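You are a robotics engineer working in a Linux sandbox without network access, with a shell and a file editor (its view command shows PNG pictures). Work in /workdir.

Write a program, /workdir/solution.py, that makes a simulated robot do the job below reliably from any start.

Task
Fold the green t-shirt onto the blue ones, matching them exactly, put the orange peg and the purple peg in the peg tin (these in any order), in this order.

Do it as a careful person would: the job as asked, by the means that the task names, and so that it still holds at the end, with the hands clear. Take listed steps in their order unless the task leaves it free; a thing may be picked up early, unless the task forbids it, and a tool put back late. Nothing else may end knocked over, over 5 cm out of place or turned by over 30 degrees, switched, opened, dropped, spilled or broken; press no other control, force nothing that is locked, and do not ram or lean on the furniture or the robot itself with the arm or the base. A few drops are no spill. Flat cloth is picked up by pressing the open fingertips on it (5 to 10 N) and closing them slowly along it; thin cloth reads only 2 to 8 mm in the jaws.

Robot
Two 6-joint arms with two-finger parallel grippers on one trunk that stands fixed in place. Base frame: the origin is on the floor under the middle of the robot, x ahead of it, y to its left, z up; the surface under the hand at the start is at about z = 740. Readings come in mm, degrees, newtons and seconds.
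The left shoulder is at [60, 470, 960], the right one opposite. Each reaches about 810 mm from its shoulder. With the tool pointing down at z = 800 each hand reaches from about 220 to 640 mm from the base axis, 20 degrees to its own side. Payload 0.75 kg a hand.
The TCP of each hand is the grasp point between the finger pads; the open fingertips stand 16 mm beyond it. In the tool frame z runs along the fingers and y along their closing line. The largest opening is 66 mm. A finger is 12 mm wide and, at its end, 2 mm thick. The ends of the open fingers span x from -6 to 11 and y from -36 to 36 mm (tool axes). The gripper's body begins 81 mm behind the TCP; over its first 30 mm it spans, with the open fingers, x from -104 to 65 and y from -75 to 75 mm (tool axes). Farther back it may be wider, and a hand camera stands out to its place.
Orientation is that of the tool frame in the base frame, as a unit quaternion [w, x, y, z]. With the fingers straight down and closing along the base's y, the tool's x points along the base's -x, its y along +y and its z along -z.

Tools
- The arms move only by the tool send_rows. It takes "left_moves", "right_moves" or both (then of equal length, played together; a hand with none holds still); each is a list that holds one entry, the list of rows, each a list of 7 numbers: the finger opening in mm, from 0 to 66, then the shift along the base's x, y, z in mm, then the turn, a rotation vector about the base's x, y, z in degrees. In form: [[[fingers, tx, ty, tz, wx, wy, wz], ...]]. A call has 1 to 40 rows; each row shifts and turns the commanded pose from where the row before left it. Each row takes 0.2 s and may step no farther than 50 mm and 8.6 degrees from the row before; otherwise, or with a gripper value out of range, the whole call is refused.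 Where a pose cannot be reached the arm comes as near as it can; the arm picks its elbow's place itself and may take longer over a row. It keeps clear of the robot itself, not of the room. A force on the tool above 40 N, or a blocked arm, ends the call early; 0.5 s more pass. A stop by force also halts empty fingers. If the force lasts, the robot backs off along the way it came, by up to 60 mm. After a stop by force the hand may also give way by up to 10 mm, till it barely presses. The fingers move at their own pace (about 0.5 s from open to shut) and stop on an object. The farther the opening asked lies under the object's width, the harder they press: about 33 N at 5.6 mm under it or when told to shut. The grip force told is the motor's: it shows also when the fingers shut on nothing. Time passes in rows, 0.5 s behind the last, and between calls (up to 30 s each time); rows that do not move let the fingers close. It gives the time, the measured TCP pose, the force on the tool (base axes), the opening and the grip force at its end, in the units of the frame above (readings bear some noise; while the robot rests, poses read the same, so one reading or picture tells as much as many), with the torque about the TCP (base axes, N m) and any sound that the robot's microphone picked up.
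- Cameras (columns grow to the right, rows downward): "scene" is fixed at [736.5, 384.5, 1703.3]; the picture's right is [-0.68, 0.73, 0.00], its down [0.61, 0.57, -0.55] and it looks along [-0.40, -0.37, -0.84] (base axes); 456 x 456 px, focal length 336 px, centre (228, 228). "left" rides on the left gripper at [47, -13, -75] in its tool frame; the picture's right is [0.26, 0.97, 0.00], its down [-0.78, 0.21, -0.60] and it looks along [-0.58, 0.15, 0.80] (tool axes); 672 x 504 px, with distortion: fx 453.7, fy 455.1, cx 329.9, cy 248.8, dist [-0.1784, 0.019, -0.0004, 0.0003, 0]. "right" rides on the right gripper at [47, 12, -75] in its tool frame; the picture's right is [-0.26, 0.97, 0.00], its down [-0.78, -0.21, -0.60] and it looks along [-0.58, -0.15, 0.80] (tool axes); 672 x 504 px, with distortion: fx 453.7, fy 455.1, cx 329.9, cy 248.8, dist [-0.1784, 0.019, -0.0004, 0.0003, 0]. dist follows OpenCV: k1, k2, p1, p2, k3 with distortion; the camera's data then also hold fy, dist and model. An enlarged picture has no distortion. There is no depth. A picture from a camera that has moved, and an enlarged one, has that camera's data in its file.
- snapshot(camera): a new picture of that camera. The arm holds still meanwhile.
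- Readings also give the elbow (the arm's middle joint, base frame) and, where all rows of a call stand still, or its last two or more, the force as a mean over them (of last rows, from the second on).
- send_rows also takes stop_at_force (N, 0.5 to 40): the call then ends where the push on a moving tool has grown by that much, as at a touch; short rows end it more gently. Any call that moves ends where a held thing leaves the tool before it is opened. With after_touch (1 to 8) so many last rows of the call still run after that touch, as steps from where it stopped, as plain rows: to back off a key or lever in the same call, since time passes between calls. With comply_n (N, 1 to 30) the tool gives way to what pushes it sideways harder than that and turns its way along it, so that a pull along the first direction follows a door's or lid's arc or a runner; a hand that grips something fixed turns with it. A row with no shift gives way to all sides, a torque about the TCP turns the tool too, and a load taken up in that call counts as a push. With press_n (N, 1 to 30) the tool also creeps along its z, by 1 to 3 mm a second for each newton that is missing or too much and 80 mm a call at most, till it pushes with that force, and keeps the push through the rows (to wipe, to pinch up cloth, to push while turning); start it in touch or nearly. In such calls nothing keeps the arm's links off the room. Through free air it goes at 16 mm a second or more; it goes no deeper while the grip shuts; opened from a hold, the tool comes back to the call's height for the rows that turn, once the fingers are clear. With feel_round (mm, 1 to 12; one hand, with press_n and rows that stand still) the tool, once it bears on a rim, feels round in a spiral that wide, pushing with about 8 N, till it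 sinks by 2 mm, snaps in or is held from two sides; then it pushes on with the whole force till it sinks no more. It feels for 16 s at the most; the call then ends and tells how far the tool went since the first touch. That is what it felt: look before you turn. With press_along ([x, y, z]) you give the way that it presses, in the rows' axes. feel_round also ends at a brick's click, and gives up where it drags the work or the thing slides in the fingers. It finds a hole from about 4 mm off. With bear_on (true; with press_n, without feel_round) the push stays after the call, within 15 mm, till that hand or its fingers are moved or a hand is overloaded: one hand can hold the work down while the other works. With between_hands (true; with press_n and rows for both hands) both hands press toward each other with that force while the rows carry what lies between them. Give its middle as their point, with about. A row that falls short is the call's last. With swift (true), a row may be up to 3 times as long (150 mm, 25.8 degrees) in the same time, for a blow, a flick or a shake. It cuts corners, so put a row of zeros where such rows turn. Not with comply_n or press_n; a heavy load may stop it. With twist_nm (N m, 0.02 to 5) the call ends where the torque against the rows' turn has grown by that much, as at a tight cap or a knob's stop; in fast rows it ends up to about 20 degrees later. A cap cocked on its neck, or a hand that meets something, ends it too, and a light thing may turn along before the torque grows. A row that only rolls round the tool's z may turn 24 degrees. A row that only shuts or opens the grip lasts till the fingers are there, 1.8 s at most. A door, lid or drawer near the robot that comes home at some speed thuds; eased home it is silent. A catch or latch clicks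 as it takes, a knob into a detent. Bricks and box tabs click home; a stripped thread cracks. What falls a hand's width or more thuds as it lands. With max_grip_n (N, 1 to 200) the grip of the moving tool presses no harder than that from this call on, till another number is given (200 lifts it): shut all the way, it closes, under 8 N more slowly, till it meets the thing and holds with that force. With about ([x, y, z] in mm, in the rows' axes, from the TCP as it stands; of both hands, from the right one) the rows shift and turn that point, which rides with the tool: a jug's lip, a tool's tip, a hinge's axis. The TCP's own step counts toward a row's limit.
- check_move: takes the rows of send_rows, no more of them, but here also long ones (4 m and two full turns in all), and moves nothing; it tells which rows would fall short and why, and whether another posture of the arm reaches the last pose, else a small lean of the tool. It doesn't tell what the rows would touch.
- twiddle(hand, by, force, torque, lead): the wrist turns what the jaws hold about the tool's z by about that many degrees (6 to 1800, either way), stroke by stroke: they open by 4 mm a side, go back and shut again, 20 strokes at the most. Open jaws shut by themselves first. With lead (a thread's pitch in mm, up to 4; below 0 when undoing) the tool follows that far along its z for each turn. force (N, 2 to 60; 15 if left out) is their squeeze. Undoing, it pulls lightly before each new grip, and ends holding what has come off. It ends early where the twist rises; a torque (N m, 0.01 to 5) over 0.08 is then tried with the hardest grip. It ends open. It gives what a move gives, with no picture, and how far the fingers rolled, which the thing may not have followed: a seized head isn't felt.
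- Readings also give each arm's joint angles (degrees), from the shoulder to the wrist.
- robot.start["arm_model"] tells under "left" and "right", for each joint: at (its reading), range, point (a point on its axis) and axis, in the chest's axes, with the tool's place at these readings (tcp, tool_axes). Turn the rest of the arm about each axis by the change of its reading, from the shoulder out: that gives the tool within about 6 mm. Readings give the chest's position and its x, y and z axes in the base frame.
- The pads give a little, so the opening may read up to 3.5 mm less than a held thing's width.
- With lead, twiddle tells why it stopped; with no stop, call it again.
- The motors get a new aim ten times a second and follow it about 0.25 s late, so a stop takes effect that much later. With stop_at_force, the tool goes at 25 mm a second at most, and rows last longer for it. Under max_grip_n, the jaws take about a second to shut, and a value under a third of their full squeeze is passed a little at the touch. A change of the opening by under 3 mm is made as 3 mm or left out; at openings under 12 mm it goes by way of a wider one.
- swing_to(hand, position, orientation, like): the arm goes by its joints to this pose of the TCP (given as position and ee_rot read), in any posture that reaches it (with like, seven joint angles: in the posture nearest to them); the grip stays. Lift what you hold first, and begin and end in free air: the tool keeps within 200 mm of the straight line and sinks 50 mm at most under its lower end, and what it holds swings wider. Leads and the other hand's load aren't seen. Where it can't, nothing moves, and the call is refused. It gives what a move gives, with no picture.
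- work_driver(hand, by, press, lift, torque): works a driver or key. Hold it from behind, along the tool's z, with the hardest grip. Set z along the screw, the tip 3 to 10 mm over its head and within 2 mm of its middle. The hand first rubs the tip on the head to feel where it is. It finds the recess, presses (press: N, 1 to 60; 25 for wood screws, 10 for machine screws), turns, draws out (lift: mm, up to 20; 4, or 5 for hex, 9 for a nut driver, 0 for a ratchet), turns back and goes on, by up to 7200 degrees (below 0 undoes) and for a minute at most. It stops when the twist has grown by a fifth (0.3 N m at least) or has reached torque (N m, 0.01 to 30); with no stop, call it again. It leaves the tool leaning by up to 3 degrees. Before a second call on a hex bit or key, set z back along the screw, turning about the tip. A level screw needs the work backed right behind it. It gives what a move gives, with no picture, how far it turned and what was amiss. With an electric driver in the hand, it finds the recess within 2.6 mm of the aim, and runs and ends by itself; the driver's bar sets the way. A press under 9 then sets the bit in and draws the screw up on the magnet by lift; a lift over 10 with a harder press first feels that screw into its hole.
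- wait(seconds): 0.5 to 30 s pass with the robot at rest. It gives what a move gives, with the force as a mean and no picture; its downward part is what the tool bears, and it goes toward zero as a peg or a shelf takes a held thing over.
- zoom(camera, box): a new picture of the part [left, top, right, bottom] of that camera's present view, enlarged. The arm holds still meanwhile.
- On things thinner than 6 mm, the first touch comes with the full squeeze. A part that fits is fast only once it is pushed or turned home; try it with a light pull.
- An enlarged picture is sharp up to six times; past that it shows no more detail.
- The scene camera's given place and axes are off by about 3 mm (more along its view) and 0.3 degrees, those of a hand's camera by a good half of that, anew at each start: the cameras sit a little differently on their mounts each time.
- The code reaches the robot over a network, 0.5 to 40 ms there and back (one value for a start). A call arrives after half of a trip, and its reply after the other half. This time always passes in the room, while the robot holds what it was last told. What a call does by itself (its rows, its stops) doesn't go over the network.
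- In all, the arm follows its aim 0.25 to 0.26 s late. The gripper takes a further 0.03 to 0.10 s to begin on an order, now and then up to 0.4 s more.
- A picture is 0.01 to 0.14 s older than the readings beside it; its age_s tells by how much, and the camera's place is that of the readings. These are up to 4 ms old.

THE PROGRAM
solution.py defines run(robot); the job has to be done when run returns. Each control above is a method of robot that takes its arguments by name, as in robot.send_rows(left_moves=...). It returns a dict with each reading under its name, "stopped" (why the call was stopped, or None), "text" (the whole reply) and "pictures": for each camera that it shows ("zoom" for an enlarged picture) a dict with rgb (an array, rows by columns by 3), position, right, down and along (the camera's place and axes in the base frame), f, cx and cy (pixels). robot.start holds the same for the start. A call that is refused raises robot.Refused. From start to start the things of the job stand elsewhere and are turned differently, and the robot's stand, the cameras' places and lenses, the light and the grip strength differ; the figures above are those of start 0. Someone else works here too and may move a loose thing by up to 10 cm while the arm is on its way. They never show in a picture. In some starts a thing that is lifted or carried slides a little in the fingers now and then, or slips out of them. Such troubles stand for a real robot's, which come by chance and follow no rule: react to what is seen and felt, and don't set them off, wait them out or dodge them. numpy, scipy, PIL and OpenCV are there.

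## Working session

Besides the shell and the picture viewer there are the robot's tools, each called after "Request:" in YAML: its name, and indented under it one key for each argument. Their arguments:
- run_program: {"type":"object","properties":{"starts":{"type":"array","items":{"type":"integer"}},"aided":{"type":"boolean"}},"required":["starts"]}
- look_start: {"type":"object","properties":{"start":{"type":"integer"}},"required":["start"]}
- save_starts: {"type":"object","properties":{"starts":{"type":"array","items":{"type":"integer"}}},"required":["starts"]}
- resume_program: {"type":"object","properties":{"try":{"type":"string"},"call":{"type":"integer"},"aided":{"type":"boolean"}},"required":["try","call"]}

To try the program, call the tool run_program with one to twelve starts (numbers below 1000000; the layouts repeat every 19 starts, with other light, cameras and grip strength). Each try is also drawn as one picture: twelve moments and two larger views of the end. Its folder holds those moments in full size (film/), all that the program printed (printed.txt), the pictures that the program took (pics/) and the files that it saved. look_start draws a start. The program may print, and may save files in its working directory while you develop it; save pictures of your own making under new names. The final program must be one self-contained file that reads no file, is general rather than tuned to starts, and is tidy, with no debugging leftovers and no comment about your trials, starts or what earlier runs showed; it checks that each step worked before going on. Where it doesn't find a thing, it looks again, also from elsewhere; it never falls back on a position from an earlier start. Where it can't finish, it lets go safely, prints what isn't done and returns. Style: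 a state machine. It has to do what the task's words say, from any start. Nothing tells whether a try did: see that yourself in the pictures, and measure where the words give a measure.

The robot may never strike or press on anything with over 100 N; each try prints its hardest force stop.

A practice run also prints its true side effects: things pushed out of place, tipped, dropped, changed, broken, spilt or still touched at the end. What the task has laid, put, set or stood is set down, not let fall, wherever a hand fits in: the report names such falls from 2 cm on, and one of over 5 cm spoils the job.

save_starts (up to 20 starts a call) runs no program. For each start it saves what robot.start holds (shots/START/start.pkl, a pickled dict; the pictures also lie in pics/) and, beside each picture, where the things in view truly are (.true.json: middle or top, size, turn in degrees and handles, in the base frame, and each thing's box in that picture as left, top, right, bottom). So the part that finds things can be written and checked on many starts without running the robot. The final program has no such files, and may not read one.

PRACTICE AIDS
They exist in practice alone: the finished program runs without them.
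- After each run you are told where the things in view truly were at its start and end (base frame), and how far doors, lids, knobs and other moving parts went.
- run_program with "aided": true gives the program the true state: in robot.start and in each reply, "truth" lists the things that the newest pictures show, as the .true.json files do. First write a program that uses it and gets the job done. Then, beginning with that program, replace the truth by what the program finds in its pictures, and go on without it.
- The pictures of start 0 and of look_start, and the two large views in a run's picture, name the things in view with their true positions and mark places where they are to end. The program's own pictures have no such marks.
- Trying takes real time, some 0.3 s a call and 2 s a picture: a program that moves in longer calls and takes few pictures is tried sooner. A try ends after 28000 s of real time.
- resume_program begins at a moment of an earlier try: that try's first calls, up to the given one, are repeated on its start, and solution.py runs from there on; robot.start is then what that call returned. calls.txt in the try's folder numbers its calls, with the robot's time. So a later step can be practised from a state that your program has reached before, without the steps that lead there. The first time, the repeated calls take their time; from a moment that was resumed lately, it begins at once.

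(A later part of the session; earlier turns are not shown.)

```bash
cd /workdir; cat dev/p4_job.py
```

```text
# ---------------------------------------------------------------- the job

PEGS = ("orange", "purple")
SHIRT_REGION = (150, 760, -480, 320)
STRIP_REGION = (160, 720, -480, 200)
PILE_REGION = (150, 600, -760, -220)
TIN_REGION = (360, 800, -700, -180)
PEG_REGIONS = ((150, 700, -160, 580), (150, 760, -720, -100))
FOLDING_PLACE = spot(208, -2)    # of the hem's middle: both hands reach every fold from here
RELAY = spot(340, 0)             # both hands reach a peg that lies here
SLEEVE_GRIP = (336.0, 228.0)     # u, v
PEG_CARRY = 38.0

PILE_HEIGHT = 42.0

P = dict(du=20, half=93, arc=0.5, centre=1, scoop=0, roll=190, hem_u=40, crease=208, loss=14, lift=0.65, hem_bite=26, slip=5, hem_z=35, peak=80, lean=35, bite=42, lay=50, end_z=26, end_v=30, grip_u=112, high=0.8, late=40)


class State(Enum):
    CLEAR_PEGS = auto()
    CENTRE_SHIRT = auto()
    FOLD_RIGHT = auto()
    FOLD_LEFT = auto()
    FOLD_HEM = auto()
    BRING_ALONGSIDE = auto()
    STACK = auto()
    SQUARE_UP = auto()
    FETCH_PEG = auto()
    STOW_PEG = auto()
    DONE = auto()


class Job:
    """The state machine. Each state's method does one step, checks it and names the next state."""

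    MOST_VISITS = 8

    def __init__(self, robot):
        self.rig = Rig(robot)
        self.shirt = None
        self.pile = None
        self.packet_place = None
        self.stacked = False
        self.pegs_left = list(PEGS)

    def run(self, state=State.CLEAR_PEGS):
        visits = Counter()
        while state is not State.DONE:
            visits[state] += 1
            if visits[state] > self.MOST_VISITS:
                raise Trouble(f"the step {state.name} does not succeed")
            state = getattr(self, state.name.lower())()

    # ---- finding things

    def views(self, region, height):
        """Views of a region: from the scene camera, then from a hand that looks down on it."""
        self.rig.park(region)
        yield self.rig.scene_view(region, height)
        x, y = np.mean(region[:2]), np.mean(region[2:])
        hand = "left" if y > 0 else "right"
        quarter = (region[3] - region[2]) / 4
        for across in (0, quarter, -quarter):
            tip = spot(np.clip(x - 110, 310, 450), SIDE[hand] * max(SIDE[hand] * (y + across), 20), 250)
            self.rig.travel(hand, tip, fingers_down(0, 18, 180), opening=66)
            yield self.rig.hand_view(hand, region, height)

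    def find(self, name, see, regions, height):
        for region in regions:
            for view in self.views(region, height):
                found = see(view)
                if found is not None:
                    return found
        raise Trouble(f"the {name} is not to be seen")

    def find_shirt(self, shape, sizes=(), heights=(2, 4), region=SHIRT_REGION):
        self.shirt = self.find("shirt", lambda view: see_shirt(view, shape, sizes, heights),
                               [region], np.mean(heights))

    def find_peg(self, colour):
        return self.find(colour + " peg", lambda view: see_peg(view, colour), PEG_REGIONS, 8)

    # ---- making room

    def pull_needed(self):
        """The shift that brings the open shirt within reach of both hands, if it isn't."""
        pull = FOLDING_PLACE - self.shirt.frame.at(0, 0)
        pull[1] -= 330 * np.sin(np.radians(self.shirt.frame.yaw))
        return pull if abs(pull[0]) > 13 or abs(pull[1]) > 16 else np.zeros(3)

    def room_for(self, peg):
        """How far a peg lies from where the shirt is pulled and its sleeve taken."""
        pull = self.pull_needed()
        points = peg.to_base([(u, 0) for u in (-44, -22, 0, 22, 44)])
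        gaps = [from_polygon(points, self.shirt.outline() + t * pull[:2])[0].min()
                for t in np.linspace(0, 1, 6)]
        finger = self.shirt.frame.at(SLEEVE_GRIP[0], SLEEVE_GRIP[1] + 46) + pull
        return min(*gaps, np.linalg.norm(points - finger[:2], axis=1).min() - 12)

    def clear_pegs(self):
        self.find_shirt(open_shape)
        pegs = {colour: self.find_peg(colour) for colour in PEGS}
        for colour, peg in pegs.items():
            if self.room_for(peg) < 24:
                other = next(p for c, p in pegs.items() if c != colour)
                places = [Frame(x, y, peg.yaw) for x in range(300, 580, 30) for y in range(240, 540, 30)]
                places = [p for p in places if self.room_for(p) > 60
                          and np.hypot(p.x - other.x, p.y - other.y) > 125]
                place = min(places, key=lambda p: np.hypot(p.x - peg.x, p.y - peg.y))
                if self.pick_peg("left", colour, peg, [self.shirt.outline(), other.to_base(PEG.outline)]):
                    self.set_peg("left", place.at(0, 0))
                return State.CLEAR_PEGS
        return State.CENTRE_SHIRT

    def centre_shirt(self):
        """Slide the shirt by its leading part, under the fingertips of one hand."""
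        pull = self.pull_needed()
        if not pull.any():
            return State.FOLD_RIGHT
        start = self.shirt.frame.at(SHIRT_MIDDLE, 0) + 130 * pull / np.linalg.norm(pull)
        hand = "left" if start[1] > -70 else "right"
        arm = self.rig.arm[hand]
        self.rig.travel(hand, start + 45 * UP, fingers_down(arm.heading(start)), opening=50)
        self.touch_down(hand, start)
        self.rig.move(hand, Step(arm.aim + pull * (1 + 6 / np.linalg.norm(pull)), stride=14), press=5)
        self.rig.move(hand, Step(np.r_[arm.tip[:2], TABLE + 60], stride=20))
        return State.CLEAR_PEGS

    # ---- handling cloth

    def touch_down(self, hand, tip, force=6):
        self.rig.move(hand, Step(tip + 20 * UP, stride=20), Step(tip + 7 * UP, rows=2))
        self.rig.move(hand, Step(rows=5), press=force)

    def hover(self, hand, tip, turn, opening, height):
        """Hold the fingertips a little over tip, and return the view from there."""
        self.rig.travel(hand, tip + 65 * UP, turn, opening)
        self.rig.move(hand, Step(tip + 40 * UP, rows=2), settle=True)
        return self.rig.hand_view(hand, around(tip, 115 if height > 15 else 65), height)

    def pinch(self, hand, grip, inward, turn, opening, bite=None, thickness=0.0, scoop=0.0):
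        """Pin the cloth at grip with one finger and sweep its edge up with the other.

        Returns where the grip was made, or None if the jaws came up empty.
        """
        arm, across = self.rig.arm[hand], turn.apply([0, 1, 0])
        back = across * np.sign(across @ way(inward)) * (-1, -1, 1)
        view = self.hover(hand, grip + back * opening / 2 - scoop * way(inward) + thickness / 2 * UP, turn, opening,
                          5 + thickness / 3)
        if bite is None:
            shift = see_shift(view, shirt_rim(view), self.shirt.outline())
        else:
            depth = see_edge(view, grip - bite * way(inward), inward)
            shift = None if depth is None else depth * way(inward)
        if shift is not None:
            grip = grip + shift
        self.touch_down(hand, grip + back * opening / 2 - scoop * way(inward))
        under = arm.aim + scoop * way(inward) + max(arm.push - 12, 0) * arm.give() * UP
        shut = under - back * opening / 2
        closed = self.rig.move(hand, *[Step(under, stride=8)] * bool(scoop), Step(shut + back * 6.5, opening=13, rows=3),
                               Step(shut, opening=0), Step(rows=2), press=None if back[2] > 0.25 else 6)
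        if closed and self.holds_cloth(hand):
            return grip
        self.rig.move(hand, Step(opening=25), Step(arm.aim + 50 * UP))
        return None

    def holds_cloth(self, hand):
        return self.rig.arm[hand].width > 0.6

    def fold_side(self, hand):
        """Carry a sleeve over the body in a low arc; that side of the shirt rolls in after it."""
        frame, side, arm = self.shirt.frame, SIDE[hand], self.rig.arm[hand]
        u, v = SLEEVE_GRIP
        inward, ahead = way(frame.yaw - side * 90), way(frame.yaw)
        grip = self.pinch(hand, frame.at(u, side * v), bearing(inward), fingers_down(frame.yaw), 44)
        if grip is None:
            return
        radius = v - P["half"] - 5
        arc = []
        for angle in np.radians(np.arange(22.5, 181, 22.5)):
            done = (1 - np.cos(angle)) / 2
            arc.append(Step(grip + (5 + 2 * radius * done) * inward + P["du"] * done ** 2 * ahead
                            + (4 + 28 * done + P["arc"] * radius * np.sin(angle)) * UP, stride=25))
        self.rig.move(hand, *arc)
        beyond = arm.aim + 22 * inward - 8 * ahead
        self.rig.move(hand, Step(opening=35), Step(), Step(beyond, stride=15),
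                      Step(beyond + 70 * UP - 30 * way(arm.heading(beyond))))

    def fold_right(self):
        self.fold_side("right")
        self.find_shirt(one_side_shape, [FOLDED_WIDTH / 2] * 2, (3, 7), STRIP_REGION)
        return State.FOLD_LEFT

    def fold_left(self):
        self.fold_side("left")
        self.find_shirt(strip_shape, [FOLDED_WIDTH / 2] * 2, (5, 13), STRIP_REGION)
        return State.FOLD_HEM

    def fold_hem(self):
        """Take both edges near the hem and turn that half over like a page, rolling the wrists."""
        shirt, frame = self.shirt, self.shirt.frame
        u = max(P["hem_u"], 240 - frame.x)
        first_pitch = np.clip((270 - frame.x - u) / 2, 0, 15)

        def turn(hand, lean, done):
            pitch = first_pitch - (first_pitch + 12) * done
            return tilt(pitch, frame.yaw + 180) * fingers_down(
                frame.yaw + SIDE[hand] * (P["roll"] * done - 12), lean, frame.yaw - SIDE[hand] * 90)

        grips = {}
        for hand in ("right", "left"):
            inward = frame.yaw - SIDE[hand] * 90
            edge = frame.at(u, SIDE[hand] * shirt.half_width(u))
            for bite in P["hem_bite"] + np.array([0, 8, 8]):
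                grips[hand] = self.pinch(hand, edge + bite * way(inward), inward, turn(hand, 5, 0), bite + 21, bite)
                if grips[hand] is not None:
                    break
            else:
                raise Trouble("the shirt's edge cannot be picked up")
            grips[hand] = grips[hand] - P["slip"] * way(inward)
            self.rig.move(hand, Step(grips[hand] + 16 * UP + 6 * way(frame.yaw), turn(hand, 48, 0), rows=9))
        radius = P["crease"] - u - P["loss"] / 2
        arcs = {hand: [] for hand in grips}
        for angle in range(15, 181, 15):
            done, rise = angle / 180, np.sin(np.radians(angle))
            shift = ((6 * (1 - done) + radius * (1 - np.cos(np.radians(angle)))) * way(frame.yaw)
                     + (16 + (P["hem_z"] - 16) * done + P["lift"] * radius * rise) * UP)
            for hand, grip in grips.items():
                arcs[hand].append(Step(grip + shift, turn(hand, 48 + (P["peak"] - 48) * rise, done)))
        self.rig.play({hand: arc[:9] for hand, arc in arcs.items()})
        self.note("falling")
        astray = self.hem_astray() * way(frame.yaw + 90) * P["centre"]
        for arc in arcs.values():
            for step, share in zip(arc[9:], (0.7, 1, 1)):
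                step.tip = step.tip - share * astray
        self.rig.play({hand: arc[9:] for hand, arc in arcs.items()})
        self.note("halved")
        out = {hand: way(frame.yaw + SIDE[hand] * 85) for hand in grips}
        self.rig.play({hand: [Step(opening=24), Step(),
                              Step(self.rig.arm[hand].aim + 45 * out[hand] + 18 * UP, stride=15),
                              Step(self.rig.arm[hand].aim + 80 * out[hand] + 90 * UP)] for hand in grips})
        self.packet_place = frame.at(SHIRT_LENGTH - FOLDED_LENGTH / 2, 0)
        return State.BRING_ALONGSIDE

    def hem_astray(self):
        """How far the hands carry the hem to the left of the half that lies under it."""
        frame, insets = self.shirt.frame, []
        for hand, side in SIDE.items():
            edge, inward = frame.at(310, side * self.shirt.half_width(310)), frame.yaw - side * 90
            depth = see_edge(self.rig.hand_view(hand, around(edge, 70), 9), edge, inward)
            if depth is None:
                return 0.0
            insets.append(side * ((self.rig.arm[hand].tip - edge) @ way(inward) - depth))
        return float(np.clip(-np.mean(insets), -30, 30))

    def bring_alongside(self):
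        """Slide the folded shirt under the fingertips to the pile's side."""
        self.pile = self.pile or self.find("pile", see_pile, [PILE_REGION], 25)
        self.find_shirt(packet_shape, [FOLDED_WIDTH / 2], (6, 19), around(self.packet_place, 170))
        frame, arm = self.shirt.frame, self.rig.arm["right"]
        start = frame.at(0, 0)
        goal = self.pile.at(0, FOLDED_WIDTH + 15)
        goal[0] = max(goal[0], BODY_FRONT + FOLDED_LENGTH / 2 + 12)
        angle = self.pile.yaw - frame.yaw
        if np.linalg.norm(goal - start) < 22 and abs(angle) < 7:
            return State.STACK
        yaw = arm.heading(start) - angle / 2
        self.rig.travel("right", start + 70 * UP, fingers_down(yaw), opening=66)
        self.touch_down("right", start + 12 * UP, force=8)
        self.packet_place = goal
        goal = goal + 12 * (goal - start) / np.linalg.norm(goal - start)
        steps, level = [], (arm.aim[2] - TABLE) * UP
        if start[0] > goal[0] + 60:
            steps = [Step(spot(goal[0] + 30, max(start[1] - 80, goal[1])) + level, stride=15)]
        self.rig.move("right", *steps, Step(goal + level, fingers_down(yaw + angle), stride=15), press=8)
        self.rig.move("right", Step(np.r_[arm.tip[:2], TABLE + 80], stride=20))
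        return State.BRING_ALONGSIDE

    def stack(self):
        """Take the folded shirt by its far side and turn it over onto the pile like a page."""
        frame, arm, bite = self.shirt.frame, self.rig.arm["right"], P["bite"] + P["scoop"]
        fold, half = self.shirt.shape[0]
        aim = frame.at(fold + P["grip_u"], half - bite)
        grip = self.pinch("right", aim, frame.yaw - 90, fingers_down(frame.yaw, P["lean"], frame.yaw - 90),
                          66, bite, thickness=40, scoop=P["scoop"])
        if grip is None:
            raise Trouble("missed")
        pile = self.pile.shifted(grip - aim)
        self.note("grabbed")
        u, v = pile.to_own(grip)
        end_u, end_v = P["grip_u"] - FOLDED_LENGTH / 2, P["end_v"] + P["scoop"] * 0.6 - half
        radius = 2 * half - bite
        path = []
        for done, rise, lean in ((0.04, 0.4, -35), (0.16, 0.75, -30), (0.32, 0.95, -15), (0.5, 1, 0), (0.66, 0.95, 15), (0.82, 0.72, 32)):
            path.append((u + (end_u - u) * min(done / 0.66, 1), v + (end_v - v) * done,
                         8 + (PILE_HEIGHT + P["end_z"] - 8) * done * (1 - rise) + rise * (P["high"] * radius + P["late"] * (done - 0.5)), lean))
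        path += [(end_u, end_v + 18, PILE_HEIGHT + P["end_z"] + 16, P["lay"] - 5),
                 (end_u, end_v, PILE_HEIGHT + P["end_z"], P["lay"])]
        steps = [Step(pile.at(*place), fingers_down(pile.yaw, lean, pile.yaw + 90), stride=16)
                 for *place, lean in path]
        for name, part in (("over", slice(0, 4)), ("leaning", slice(4, 6)), ("laid", slice(6, 8))):
            self.rig.move("right", *steps[part])
            self.note(name)
        back = arm.aim_turn.apply([0, 0, -1])
        self.rig.move("right", Step(opening=24), Step(), Step(arm.aim + 55 * back - 15 * UP, stride=15),
                      Step(arm.aim + 80 * back + 60 * UP))
        return State.SQUARE_UP

    def note(self, name):
        pass

    def square_up(self):
        region = around(self.pile.at(0, 0), 190)
        see_shirt(self.rig.overhead_view("right", region, 55), packet_shape, [FOLDED_WIDTH / 2], (50, 60))
        self.rig.park(region)
        see_shirt(self.rig.scene_view(region, 55), packet_shape, [FOLDED_WIDTH / 2], (48, 61))
        self.stacked = True
        return State.FETCH_PEG

    # ---- handling pegs

    def peg_grip(self, hand, peg, obstacles):
        """Where along a peg, and with what turn, the hand takes it with most room."""
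        def room(along):
            fingers = peg.to_base([(along, v) for v in (-24, 24)])
            gaps = [from_polygon(fingers, outline)[0].min() for outline in obstacles]
            return min(*gaps, peg.at(along, 0)[0] - BODY_FRONT - 35, 20) - abs(along) / 10

        tip = peg.at(max((0, -10, 10, -20, 20), key=room), 0, 3)
        heading = self.rig.arm[hand].heading(tip)
        yaw = heading + wrap(peg.yaw - heading, 180)
        turns = [fingers_down(yaw, lean, 180) for lean in (0, 8, 16, 24)]
        return tip, next((turn for turn in turns if clears_body(tip, turn)), turns[-1])

    def holds_peg(self, hand):
        return 9 < self.rig.arm[hand].width < 26

    def pick_peg(self, hand, colour, peg, obstacles=()):
        """Take a peg up off the table. False if it is no longer there or was missed."""
        arm = self.rig.arm[hand]
        for _ in range(4):
            tip, turn = self.peg_grip(hand, peg, obstacles)
            self.rig.travel(hand, tip + 75 * UP, turn, opening=46)
            self.rig.move(hand, Step(tip + 50 * UP, rows=2), settle=True)
            seen = see_peg(self.rig.hand_view(hand, around(tip, 150), 8), colour)
            if seen is None:
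                return False
            moved = np.hypot(seen.x - peg.x, seen.y - peg.y) > 20 or abs(wrap(seen.yaw - peg.yaw, 180)) > 15
            peg = seen
            if not moved:
                break
        tip, turn = self.peg_grip(hand, peg, obstacles)
        self.rig.move(hand, Step(tip + 30 * UP, turn, rows=2))
        self.touch_down(hand, tip, force=3)
        tip[2] = arm.tip[2] + 4
        self.rig.move(hand, Step(tip, rows=2), Step(opening=22, rows=2), Step(opening=0), Step())
        if self.holds_peg(hand):
            clear = np.r_[max(tip[0], 270), tip[1:]]
            self.rig.move(hand, Step(tip + 12 * UP, rows=2), Step(clear + 12 * UP, stride=20),
                          Step(clear + PEG_CARRY * UP, rows=2))
        if self.holds_peg(hand):
            return True
        self.rig.move(hand, Step(opening=46), Step(arm.aim + 70 * UP))
        return False

    def set_peg(self, hand, place):
        """Carry the peg low to a place on the table and set it down there."""
        arm = self.rig.arm[hand]
        self.rig.move(hand, Step(place + PEG_CARRY * UP, stride=30), settle=True)
        if self.holds_peg(hand):
            self.touch_down(hand, place + 5 * UP, force=3)
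        self.let_go_of_peg(hand)

    def let_go_of_peg(self, hand):
        arm = self.rig.arm[hand]
        level = np.r_[arm.aim[:2], arm.tip[2]]
        self.rig.move(hand, Step(level), Step(opening=22), Step(level + 25 * UP, rows=2),
                      Step(level + 85 * UP, stride=30))

    def fetch_peg(self):
        """Bring the next peg to where the right hand reaches it."""
        if not self.pegs_left:
            self.rig.park(TIN_REGION)
            return State.DONE
        colour = self.pegs_left[0]
        peg = self.find_peg(colour)
        if np.linalg.norm((peg.at(0, 0) - self.rig.arm["right"].shoulder)[:2]) < 590:
            return State.STOW_PEG
        if self.pick_peg("left", colour, peg):
            self.set_peg("left", RELAY)
        return State.FETCH_PEG

    def stow_peg(self):
        """Set the next peg down in the tin, lengthwise, each peg on its own side."""
        colour, arm = self.pegs_left[0], self.rig.arm["right"]
        tin = self.find("tin", see_tin, [TIN_REGION], 30)
        if not self.pick_peg("right", colour, self.find_peg(colour)):
            return State.FETCH_PEG
        across = 11 if colour == PEGS[0] else -11
        self.rig.move("right", Step(spot(520, -150, PEG_CARRY), stride=30))
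        for _ in range(4):
            heading = arm.heading(tin.at(0, 0))
            yaw = heading + wrap(tin.yaw - heading, 180)
            self.rig.travel("right", tin.at(0, across, 80) - 62 * way(yaw), fingers_down(yaw), height=80)
            seen = see_tin(self.rig.hand_view("right", around(tin.at(0, 0), 170), 45))
            if seen is None:
                tin = self.find("tin", see_tin, [TIN_REGION], 30)
                continue
            seen.yaw = tin.yaw + wrap(seen.yaw - tin.yaw, 180)
            moved = np.hypot(seen.x - tin.x, seen.y - tin.y) > 20 or abs(seen.yaw - tin.yaw) > 12
            tin = seen
            if not moved:
                break
        yaw += wrap(tin.yaw - yaw, 180)
        self.rig.move("right", Step(tin.at(0, across, 78), fingers_down(yaw), rows=2),
                      Step(tin.at(0, across, 62), rows=2), settle=True)
        self.touch_down("right", tin.at(0, across, 8), force=3)
        self.let_go_of_peg("right")
        self.rig.hand_view("right", around(tin.at(0, 0), 100), 12)
        self.pegs_left.pop(0)
        return State.FETCH_PEG


def run(robot):
    job = Job(robot)
    try:
        job.run()
    except (Trouble, robot.Refused) as trouble:
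        print("Not finished:", trouble)
```

```bash
cd /workdir; cat dev/p1_base.py dev/p2_see.py
```

```text
"""Fold the green t-shirt onto the pile of blue ones, then put both pegs in the tin.

Lengths are in mm and angles in degrees, in the robot's base frame unless said otherwise.
"""
from collections import Counter
from dataclasses import dataclass
from enum import Enum, auto
from itertools import zip_longest

import cv2
import numpy as np
from scipy.optimize import least_squares
from scipy.spatial.transform import Rotation

TABLE = 740.0
UP = np.array([0.0, 0.0, 1.0])
SIDE = {"left": 1, "right": -1}
BODY_FRONT, BODY_HEIGHTS = 180.0, (776.0, 840.0)  # the robot's trunk overhangs the table


class Trouble(Exception):
    """The job cannot be carried on."""


# ---------------------------------------------------------------- geometry

def way(angle):
    """The level unit vector at this angle from the base's x."""
    return np.array([np.cos(np.radians(angle)), np.sin(np.radians(angle)), 0.0])


def bearing(vector):
    return float(np.degrees(np.arctan2(vector[1], vector[0])))


def wrap(angle, period=360):
    return (angle + period / 2) % period - period / 2


def spot(x, y, height=0.0):
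    return np.array([x, y, TABLE + height])


def tilt(lean, toward):
    """The rotation that swings downward fingers by lean toward a direction."""
    return Rotation.from_rotvec(np.radians(lean) * way(toward - 90))


def fingers_down(yaw=0.0, lean=0.0, toward=0.0):
    """Fingers pointing down and closing across the direction yaw, then leaned."""
    return tilt(lean, toward) * Rotation.from_euler("yz", [180, yaw], degrees=True)


@dataclass
class Frame:
    """A thing's own axes on the table: u along its yaw, v to the left of that."""
    x: float
    y: float
    yaw: float

    def at(self, u, v, height=0.0):
        return spot(self.x, self.y, height) + u * way(self.yaw) + v * way(self.yaw + 90)

    def axes(self):
        return np.array([way(self.yaw)[:2], way(self.yaw + 90)[:2]])

    def to_base(self, points):
        return np.asarray(points) @ self.axes() + (self.x, self.y)

    def to_own(self, points):
        return (np.asarray(points)[..., :2] - (self.x, self.y)) @ self.axes().T

    def shifted(self, by):
        return Frame(self.x + by[0], self.y + by[1], self.yaw)


def from_polygon(points, polygon):
    """For each point: how far it lies outside a clockwise polygon, and the nearest side's way."""
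    sides = np.roll(polygon, -1, axis=0) - polygon
    lengths = np.linalg.norm(sides, axis=1) + 1e-9
    ways = sides / lengths[:, None]
    offsets = np.asarray(points, float)[:, None, :2] - polygon
    along = np.clip((offsets * ways).sum(-1), 0, lengths)
    gaps = np.linalg.norm(offsets - along[..., None] * ways, axis=-1)
    across = ways[:, 0] * offsets[..., 1] - ways[:, 1] * offsets[..., 0]
    nearest = (gaps - 1e-6 * np.abs(across)).argmin(1)
    each = np.arange(len(offsets))
    return np.copysign(gaps[each, nearest], across[each, nearest]), ways[nearest]


# ---------------------------------------------------------------- the things' shapes

SHIRT_LENGTH = 451.0
SHIRT_MIDDLE = 235.0
NECK = [(440, 65), (451, 54), (440, 35), (434, 12)]
OPEN_SIDE = [(0, 166.5), (264, 167), (247, 203), (337, 258), (346, 252), (409, 140)]
FOLDED_LENGTH, FOLDED_WIDTH = 229.0, 189.0


def mirrored(left, right=None):
    """A clockwise outline from its left half, listed from back to front."""
    return np.array(left + [(u, -v) for u, v in reversed(right or left)], float)


@dataclass
class Solid:
    """A thing whose outline, in its own frame, stands between two heights."""
    outline: np.ndarray
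    low: float
    high: float
    grounds: tuple = ("wood",)

    @property
    def size(self):
        return np.ptp(self.outline, axis=0)


PILE = Solid(mirrored([(-112, 72), (-100, 85), (82, 88), (95, 62), (106, 50), (97, 22)]), 7, 36)
TIN = Solid(mirrored([(-64, 35), (-57, 42), (57, 42), (64, 35)]), 4, 45)
PEG = Solid(mirrored([(-43, 7.5), (43, 7.5)]), 3, 13, ("wood", "green", "blue"))


def folded_side(near, far):
    """A side folded in, by its half width at the hem and at the shoulder."""
    return [(0, near), (440 - (far - 65) * 0.42, far)]


def open_shape():
    """The shirt's outline in its own frame: u from the hem to the collar."""
    return mirrored(OPEN_SIDE + NECK)


def one_side_shape(near, far):
    return mirrored(OPEN_SIDE + NECK, folded_side(near, far) + NECK)


def strip_shape(near, far):
    return mirrored(folded_side(near, far) + NECK)


def packet_shape(half_width):
    """The fully folded shirt, about its middle."""
    collar = [(u - SHIRT_LENGTH + FOLDED_LENGTH / 2, v)
              for u, v in folded_side(0, half_width)[1:] + NECK]
    return mirrored([(-FOLDED_LENGTH / 2, half_width)] + collar)


# ---------------------------------------------------------------- seeing

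def project(picture, points):
    """The pixels at which points show in a picture (far outside it if they don't)."""
    rays = np.asarray(points, float) - picture["position"]
    depth = np.maximum(rays @ picture["along"], 1e-3)
    x, y = rays @ picture["right"] / depth, rays @ picture["down"] / depth
    if picture.get("dist") is not None:
        k1, k2, p1, p2, k3 = picture["dist"]
        r2 = np.minimum(x * x + y * y, 1.6)
        gain = 1 + r2 * (k1 + r2 * (k2 + r2 * k3))
        x, y = (x * gain + 2 * p1 * x * y + p2 * (r2 + 2 * x * x),
                y * gain + 2 * p2 * x * y + p1 * (r2 + 2 * y * y))
    return np.stack([picture["cx"] + picture["f"] * x,
                     picture["cy"] + picture.get("fy", picture["f"]) * y], -1)


def around(point, reach):
    """A square region of the table: (least x, most x, least y, most y)."""
    return point[0] - reach, point[0] + reach, point[1] - reach, point[1] + reach


def distance_to(mask):
    return cv2.distanceTransform(np.uint8(~mask), cv2.DIST_L2, 3)


class TopView:
    """A picture redrawn from straight above, a pixel to the mm, and sorted by colour."""

    def __init__(self, picture, region, height):
        self.eye = np.asarray(picture["position"], float)
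        self.z = TABLE + height
        x, y = np.mgrid[region[0]:region[1], region[2]:region[3]]
        self.corner = np.array([region[0], region[2]])
        pixels = np.float32(project(picture, np.dstack([x, y, np.full(x.shape, self.z)])) - 0.5)
        size = np.array(picture["rgb"].shape[1::-1])
        seen = ((pixels > 1) & (pixels < size - 2)).all(-1)
        for z in BODY_HEIGHTS:
            seen &= x + (self.eye[0] - x) * max(z - self.z, 0) / (self.eye[2] - self.z) > BODY_FRONT
        pixels = np.clip(pixels, 0, size - 1).astype(np.float32)
        self.rgb = cv2.remap(picture["rgb"], pixels, None, cv2.INTER_LINEAR)
        smooth = cv2.GaussianBlur(np.float32(self.rgb) / 255, (0, 0), 1.0)
        hue, depth, light = cv2.split(cv2.cvtColor(smooth, cv2.COLOR_RGB2HSV))
        hue = (hue + 25) % 360 - 25

        def tint(low, high, least_depth, least_light):
            return seen & (hue > low) & (hue < high) & (depth > least_depth) & (light > least_light)

        lit_wood = tint(24, 66, 0.2, 0.42)

        def of_wood(values, otherwise):
            return np.median(values[lit_wood]) if lit_wood.any() else otherwise

        redness = np.log((smooth[..., 0] + 0.02) / (smooth[..., 1] + 0.02))
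        shade = np.clip((0.92 - light / of_wood(light, 0.8)) / 0.22, 0, 1)
        ruddy = redness > of_wood(redness, 0.2) + 0.19 + 0.12 * shade
        usual = of_wood(depth, 0.4)
        self.colour = {
            "green": tint(72, 165, 0.25, 0.09),
            "blue": tint(195, 240, 0.24, 0.07),
            "purple": tint(250, 335, 0.22, 0.12),
            "red": tint(-25, 14, 0.45, 0.12),
            "orange": tint(5, 36, 0.45, 0.2) & ruddy,
            "wood": tint(13, 66, 0.55 * usual, 0.42) | tint(13, 66, 0.8 * usual, 0.16),
        }

    def patches(self, colour, least_area):
        """The patches of a colour, holes filled, the largest first."""
        mask = cv2.morphologyEx(np.uint8(self.colour[colour]), cv2.MORPH_OPEN, np.ones((3, 3)))
        mask = cv2.morphologyEx(mask, cv2.MORPH_CLOSE, np.ones((5, 5)))
        rims = cv2.findContours(mask, cv2.RETR_EXTERNAL, cv2.CHAIN_APPROX_NONE)[0]
        rims = sorted((r for r in rims if cv2.contourArea(r) >= least_area),
                      key=cv2.contourArea, reverse=True)
        return [cv2.drawContours(np.zeros_like(mask), [r], -1, 1, -1) > 0 for r in rims]

    def points(self, mask):
        return np.argwhere(mask) + self.corner

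    def rim(self, patch, grounds=("wood",)):
        """Points where a patch truly ends: not where the robot or the picture's edge cuts it."""
        ground = np.any([self.colour[g] for g in grounds], axis=0) & ~patch
        ground = cv2.morphologyEx(np.uint8(ground), cv2.MORPH_OPEN, np.ones((4, 4))) > 0
        to_patch, to_ground = distance_to(patch), distance_to(ground)
        own = to_patch <= to_ground
        return self.points(own & (distance_to(~own) < 1.2) & (to_ground < 7)).astype(float)

    def silhouette(self, solid, frame):
        """The outline that a solid has in this view: each side from its foot or from its top."""
        corners = frame.to_base(solid.outline)
        ends = np.stack([corners, np.roll(corners, -1, axis=0)], 1) - self.eye[:2]
        (ax, ay), (bx, by) = ends.transpose(1, 2, 0)
        height = np.where(ay * bx > ax * by, solid.high, solid.low)
        scale = (self.eye[2] - self.z) / (self.eye[2] - TABLE - height)
        return (self.eye[:2] + ends * scale[:, None, None]).reshape(-1, 2)


@dataclass
class Fit:
    """An outline laid over rim points."""
    values: np.ndarray  # x, y, yaw and whatever else was left free
    share: float        # of the points that lie on the outline
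    hold: float         # mm of rim that fix it in its loosest direction

    @property
    def frame(self):
        return Frame(*self.values[:3])


def fit_outline(points, outline, guesses, near=6.0):
    """Lay outline(*values) over the points from each guess; all its sides may shrink a little."""
    if len(points) < 36:
        return Fit(np.array(guesses[0], float), 0.0, 0.0)
    every = max(3.0, len(points) / 250)
    points = np.random.default_rng(0).permutation(points)[:int(len(points) / every)]

    def misses(values, guess):
        gaps = from_polygon(points, outline(*values[:-1]))[0] - values[-1]
        return np.r_[gaps, 0.03 * (values[:-1] - guess), [0.15 * values[-1]] * 100]

    results = []
    for guess in guesses:
        values = np.r_[guess, 0.0]
        for scale in (4 * near, near / 2):
            result = least_squares(misses, values, loss="cauchy", f_scale=scale,
                                   max_nfev=30, args=(guess,))
            values = result.x
        results.append(result)
    best = min(results, key=lambda result: result.cost).x
    gaps, ways = from_polygon(points, outline(*best[:-1]))
    on = ways[np.abs(gaps - best[-1]) < near]
    return Fit(best[:-1], len(on) / len(points), every * np.linalg.eigvalsh(on.T @ on)[0])


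def see_solid(view, colour, solid, yaws=None):
    """The frame of a solid of this colour, or None. Without yaws it may lie any way."""
    length, width = solid.size
    for patch in view.patches(colour, length * width / 4)[:4]:
        points = view.points(patch)
        if len(points) > 3.5 * length * width:
            continue
        axis = bearing(np.linalg.eigh(np.cov(points.T))[1][:, 1])
        guesses = [(*(points.mean(0) + shift * way(yaw)[:2]), yaw)
                   for yaw in yaws or (axis, axis + 45, axis + 90, axis + 135) for shift in (-20, 20)]
        fit = fit_outline(view.rim(patch, solid.grounds),
                          lambda *v: view.silhouette(solid, Frame(*v)), guesses, min(7, width / 3.5))
        if fit.share > 0.6 and fit.hold > width / 4:
            return Frame(*fit.values[:2], wrap(fit.values[2], 180))
    return None


def see_peg(view, colour):
    return see_solid(view, colour, PEG)


def see_pile(view):
    return see_solid(view, "blue", PILE, yaws=(-15, 15))


def see_tin(view):
    return see_solid(view, "red", TIN)


def shirt_rim(view):
    patches = view.patches("green", 1500)
    return view.rim(np.any(patches, axis=0), ("wood", "blue")) if patches else np.zeros((0, 2))


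@dataclass
class Shirt:
    """The shirt as it lies: its frame, its shape there, and how much of its rim fits that."""
    frame: Frame
    shape: np.ndarray
    share: float

    def outline(self):
        return self.frame.to_base(self.shape)

    def half_width(self, u):
        return float(np.interp(u, *self.shape[:2].T))


def see_shirt(view, shape, sizes, heights):
    """The shirt with this shape and about these sizes, or None if too little of it shows."""
    points = shirt_rim(view)
    if len(points) < 180:
        return None
    usual = shape(*sizes)
    centre = (usual.min(0) + usual.max(0)) / 2
    middle = (points.min(0) + points.max(0)) / 2
    guesses = [(*(middle - Frame(0, 0, yaw).to_base(centre)), yaw, *sizes) for yaw in (-15, 0, 15)]
    fit = fit_outline(points, lambda *v: view.silhouette(Solid(shape(*v[3:]), *heights), Frame(*v[:3])),
                      guesses, near=8.0)
    return Shirt(fit.frame, shape(*fit.values[3:]), fit.share) if fit.hold > 40 else None


def see_edge(view, edge, inward):
    """How far inward of the point edge the shirt's rim runs in a close view, or None."""
    depth, along = Frame(*edge[:2], inward).to_own(shirt_rim(view)).T
    near = (np.abs(along) < 40) & (np.abs(depth) < 45)
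    return float(np.median(depth[near])) if near.sum() > 15 else None


def see_shift(view, rim, outline):
    """How far rim points in a close view lie from where their outline was thought to be."""
    fit = fit_outline(rim, lambda x, y: outline + (x, y), [(0.0, 0.0)])
    return np.r_[fit.values, 0] if fit.share > 0.5 and np.linalg.norm(fit.values) < 40 else None
```

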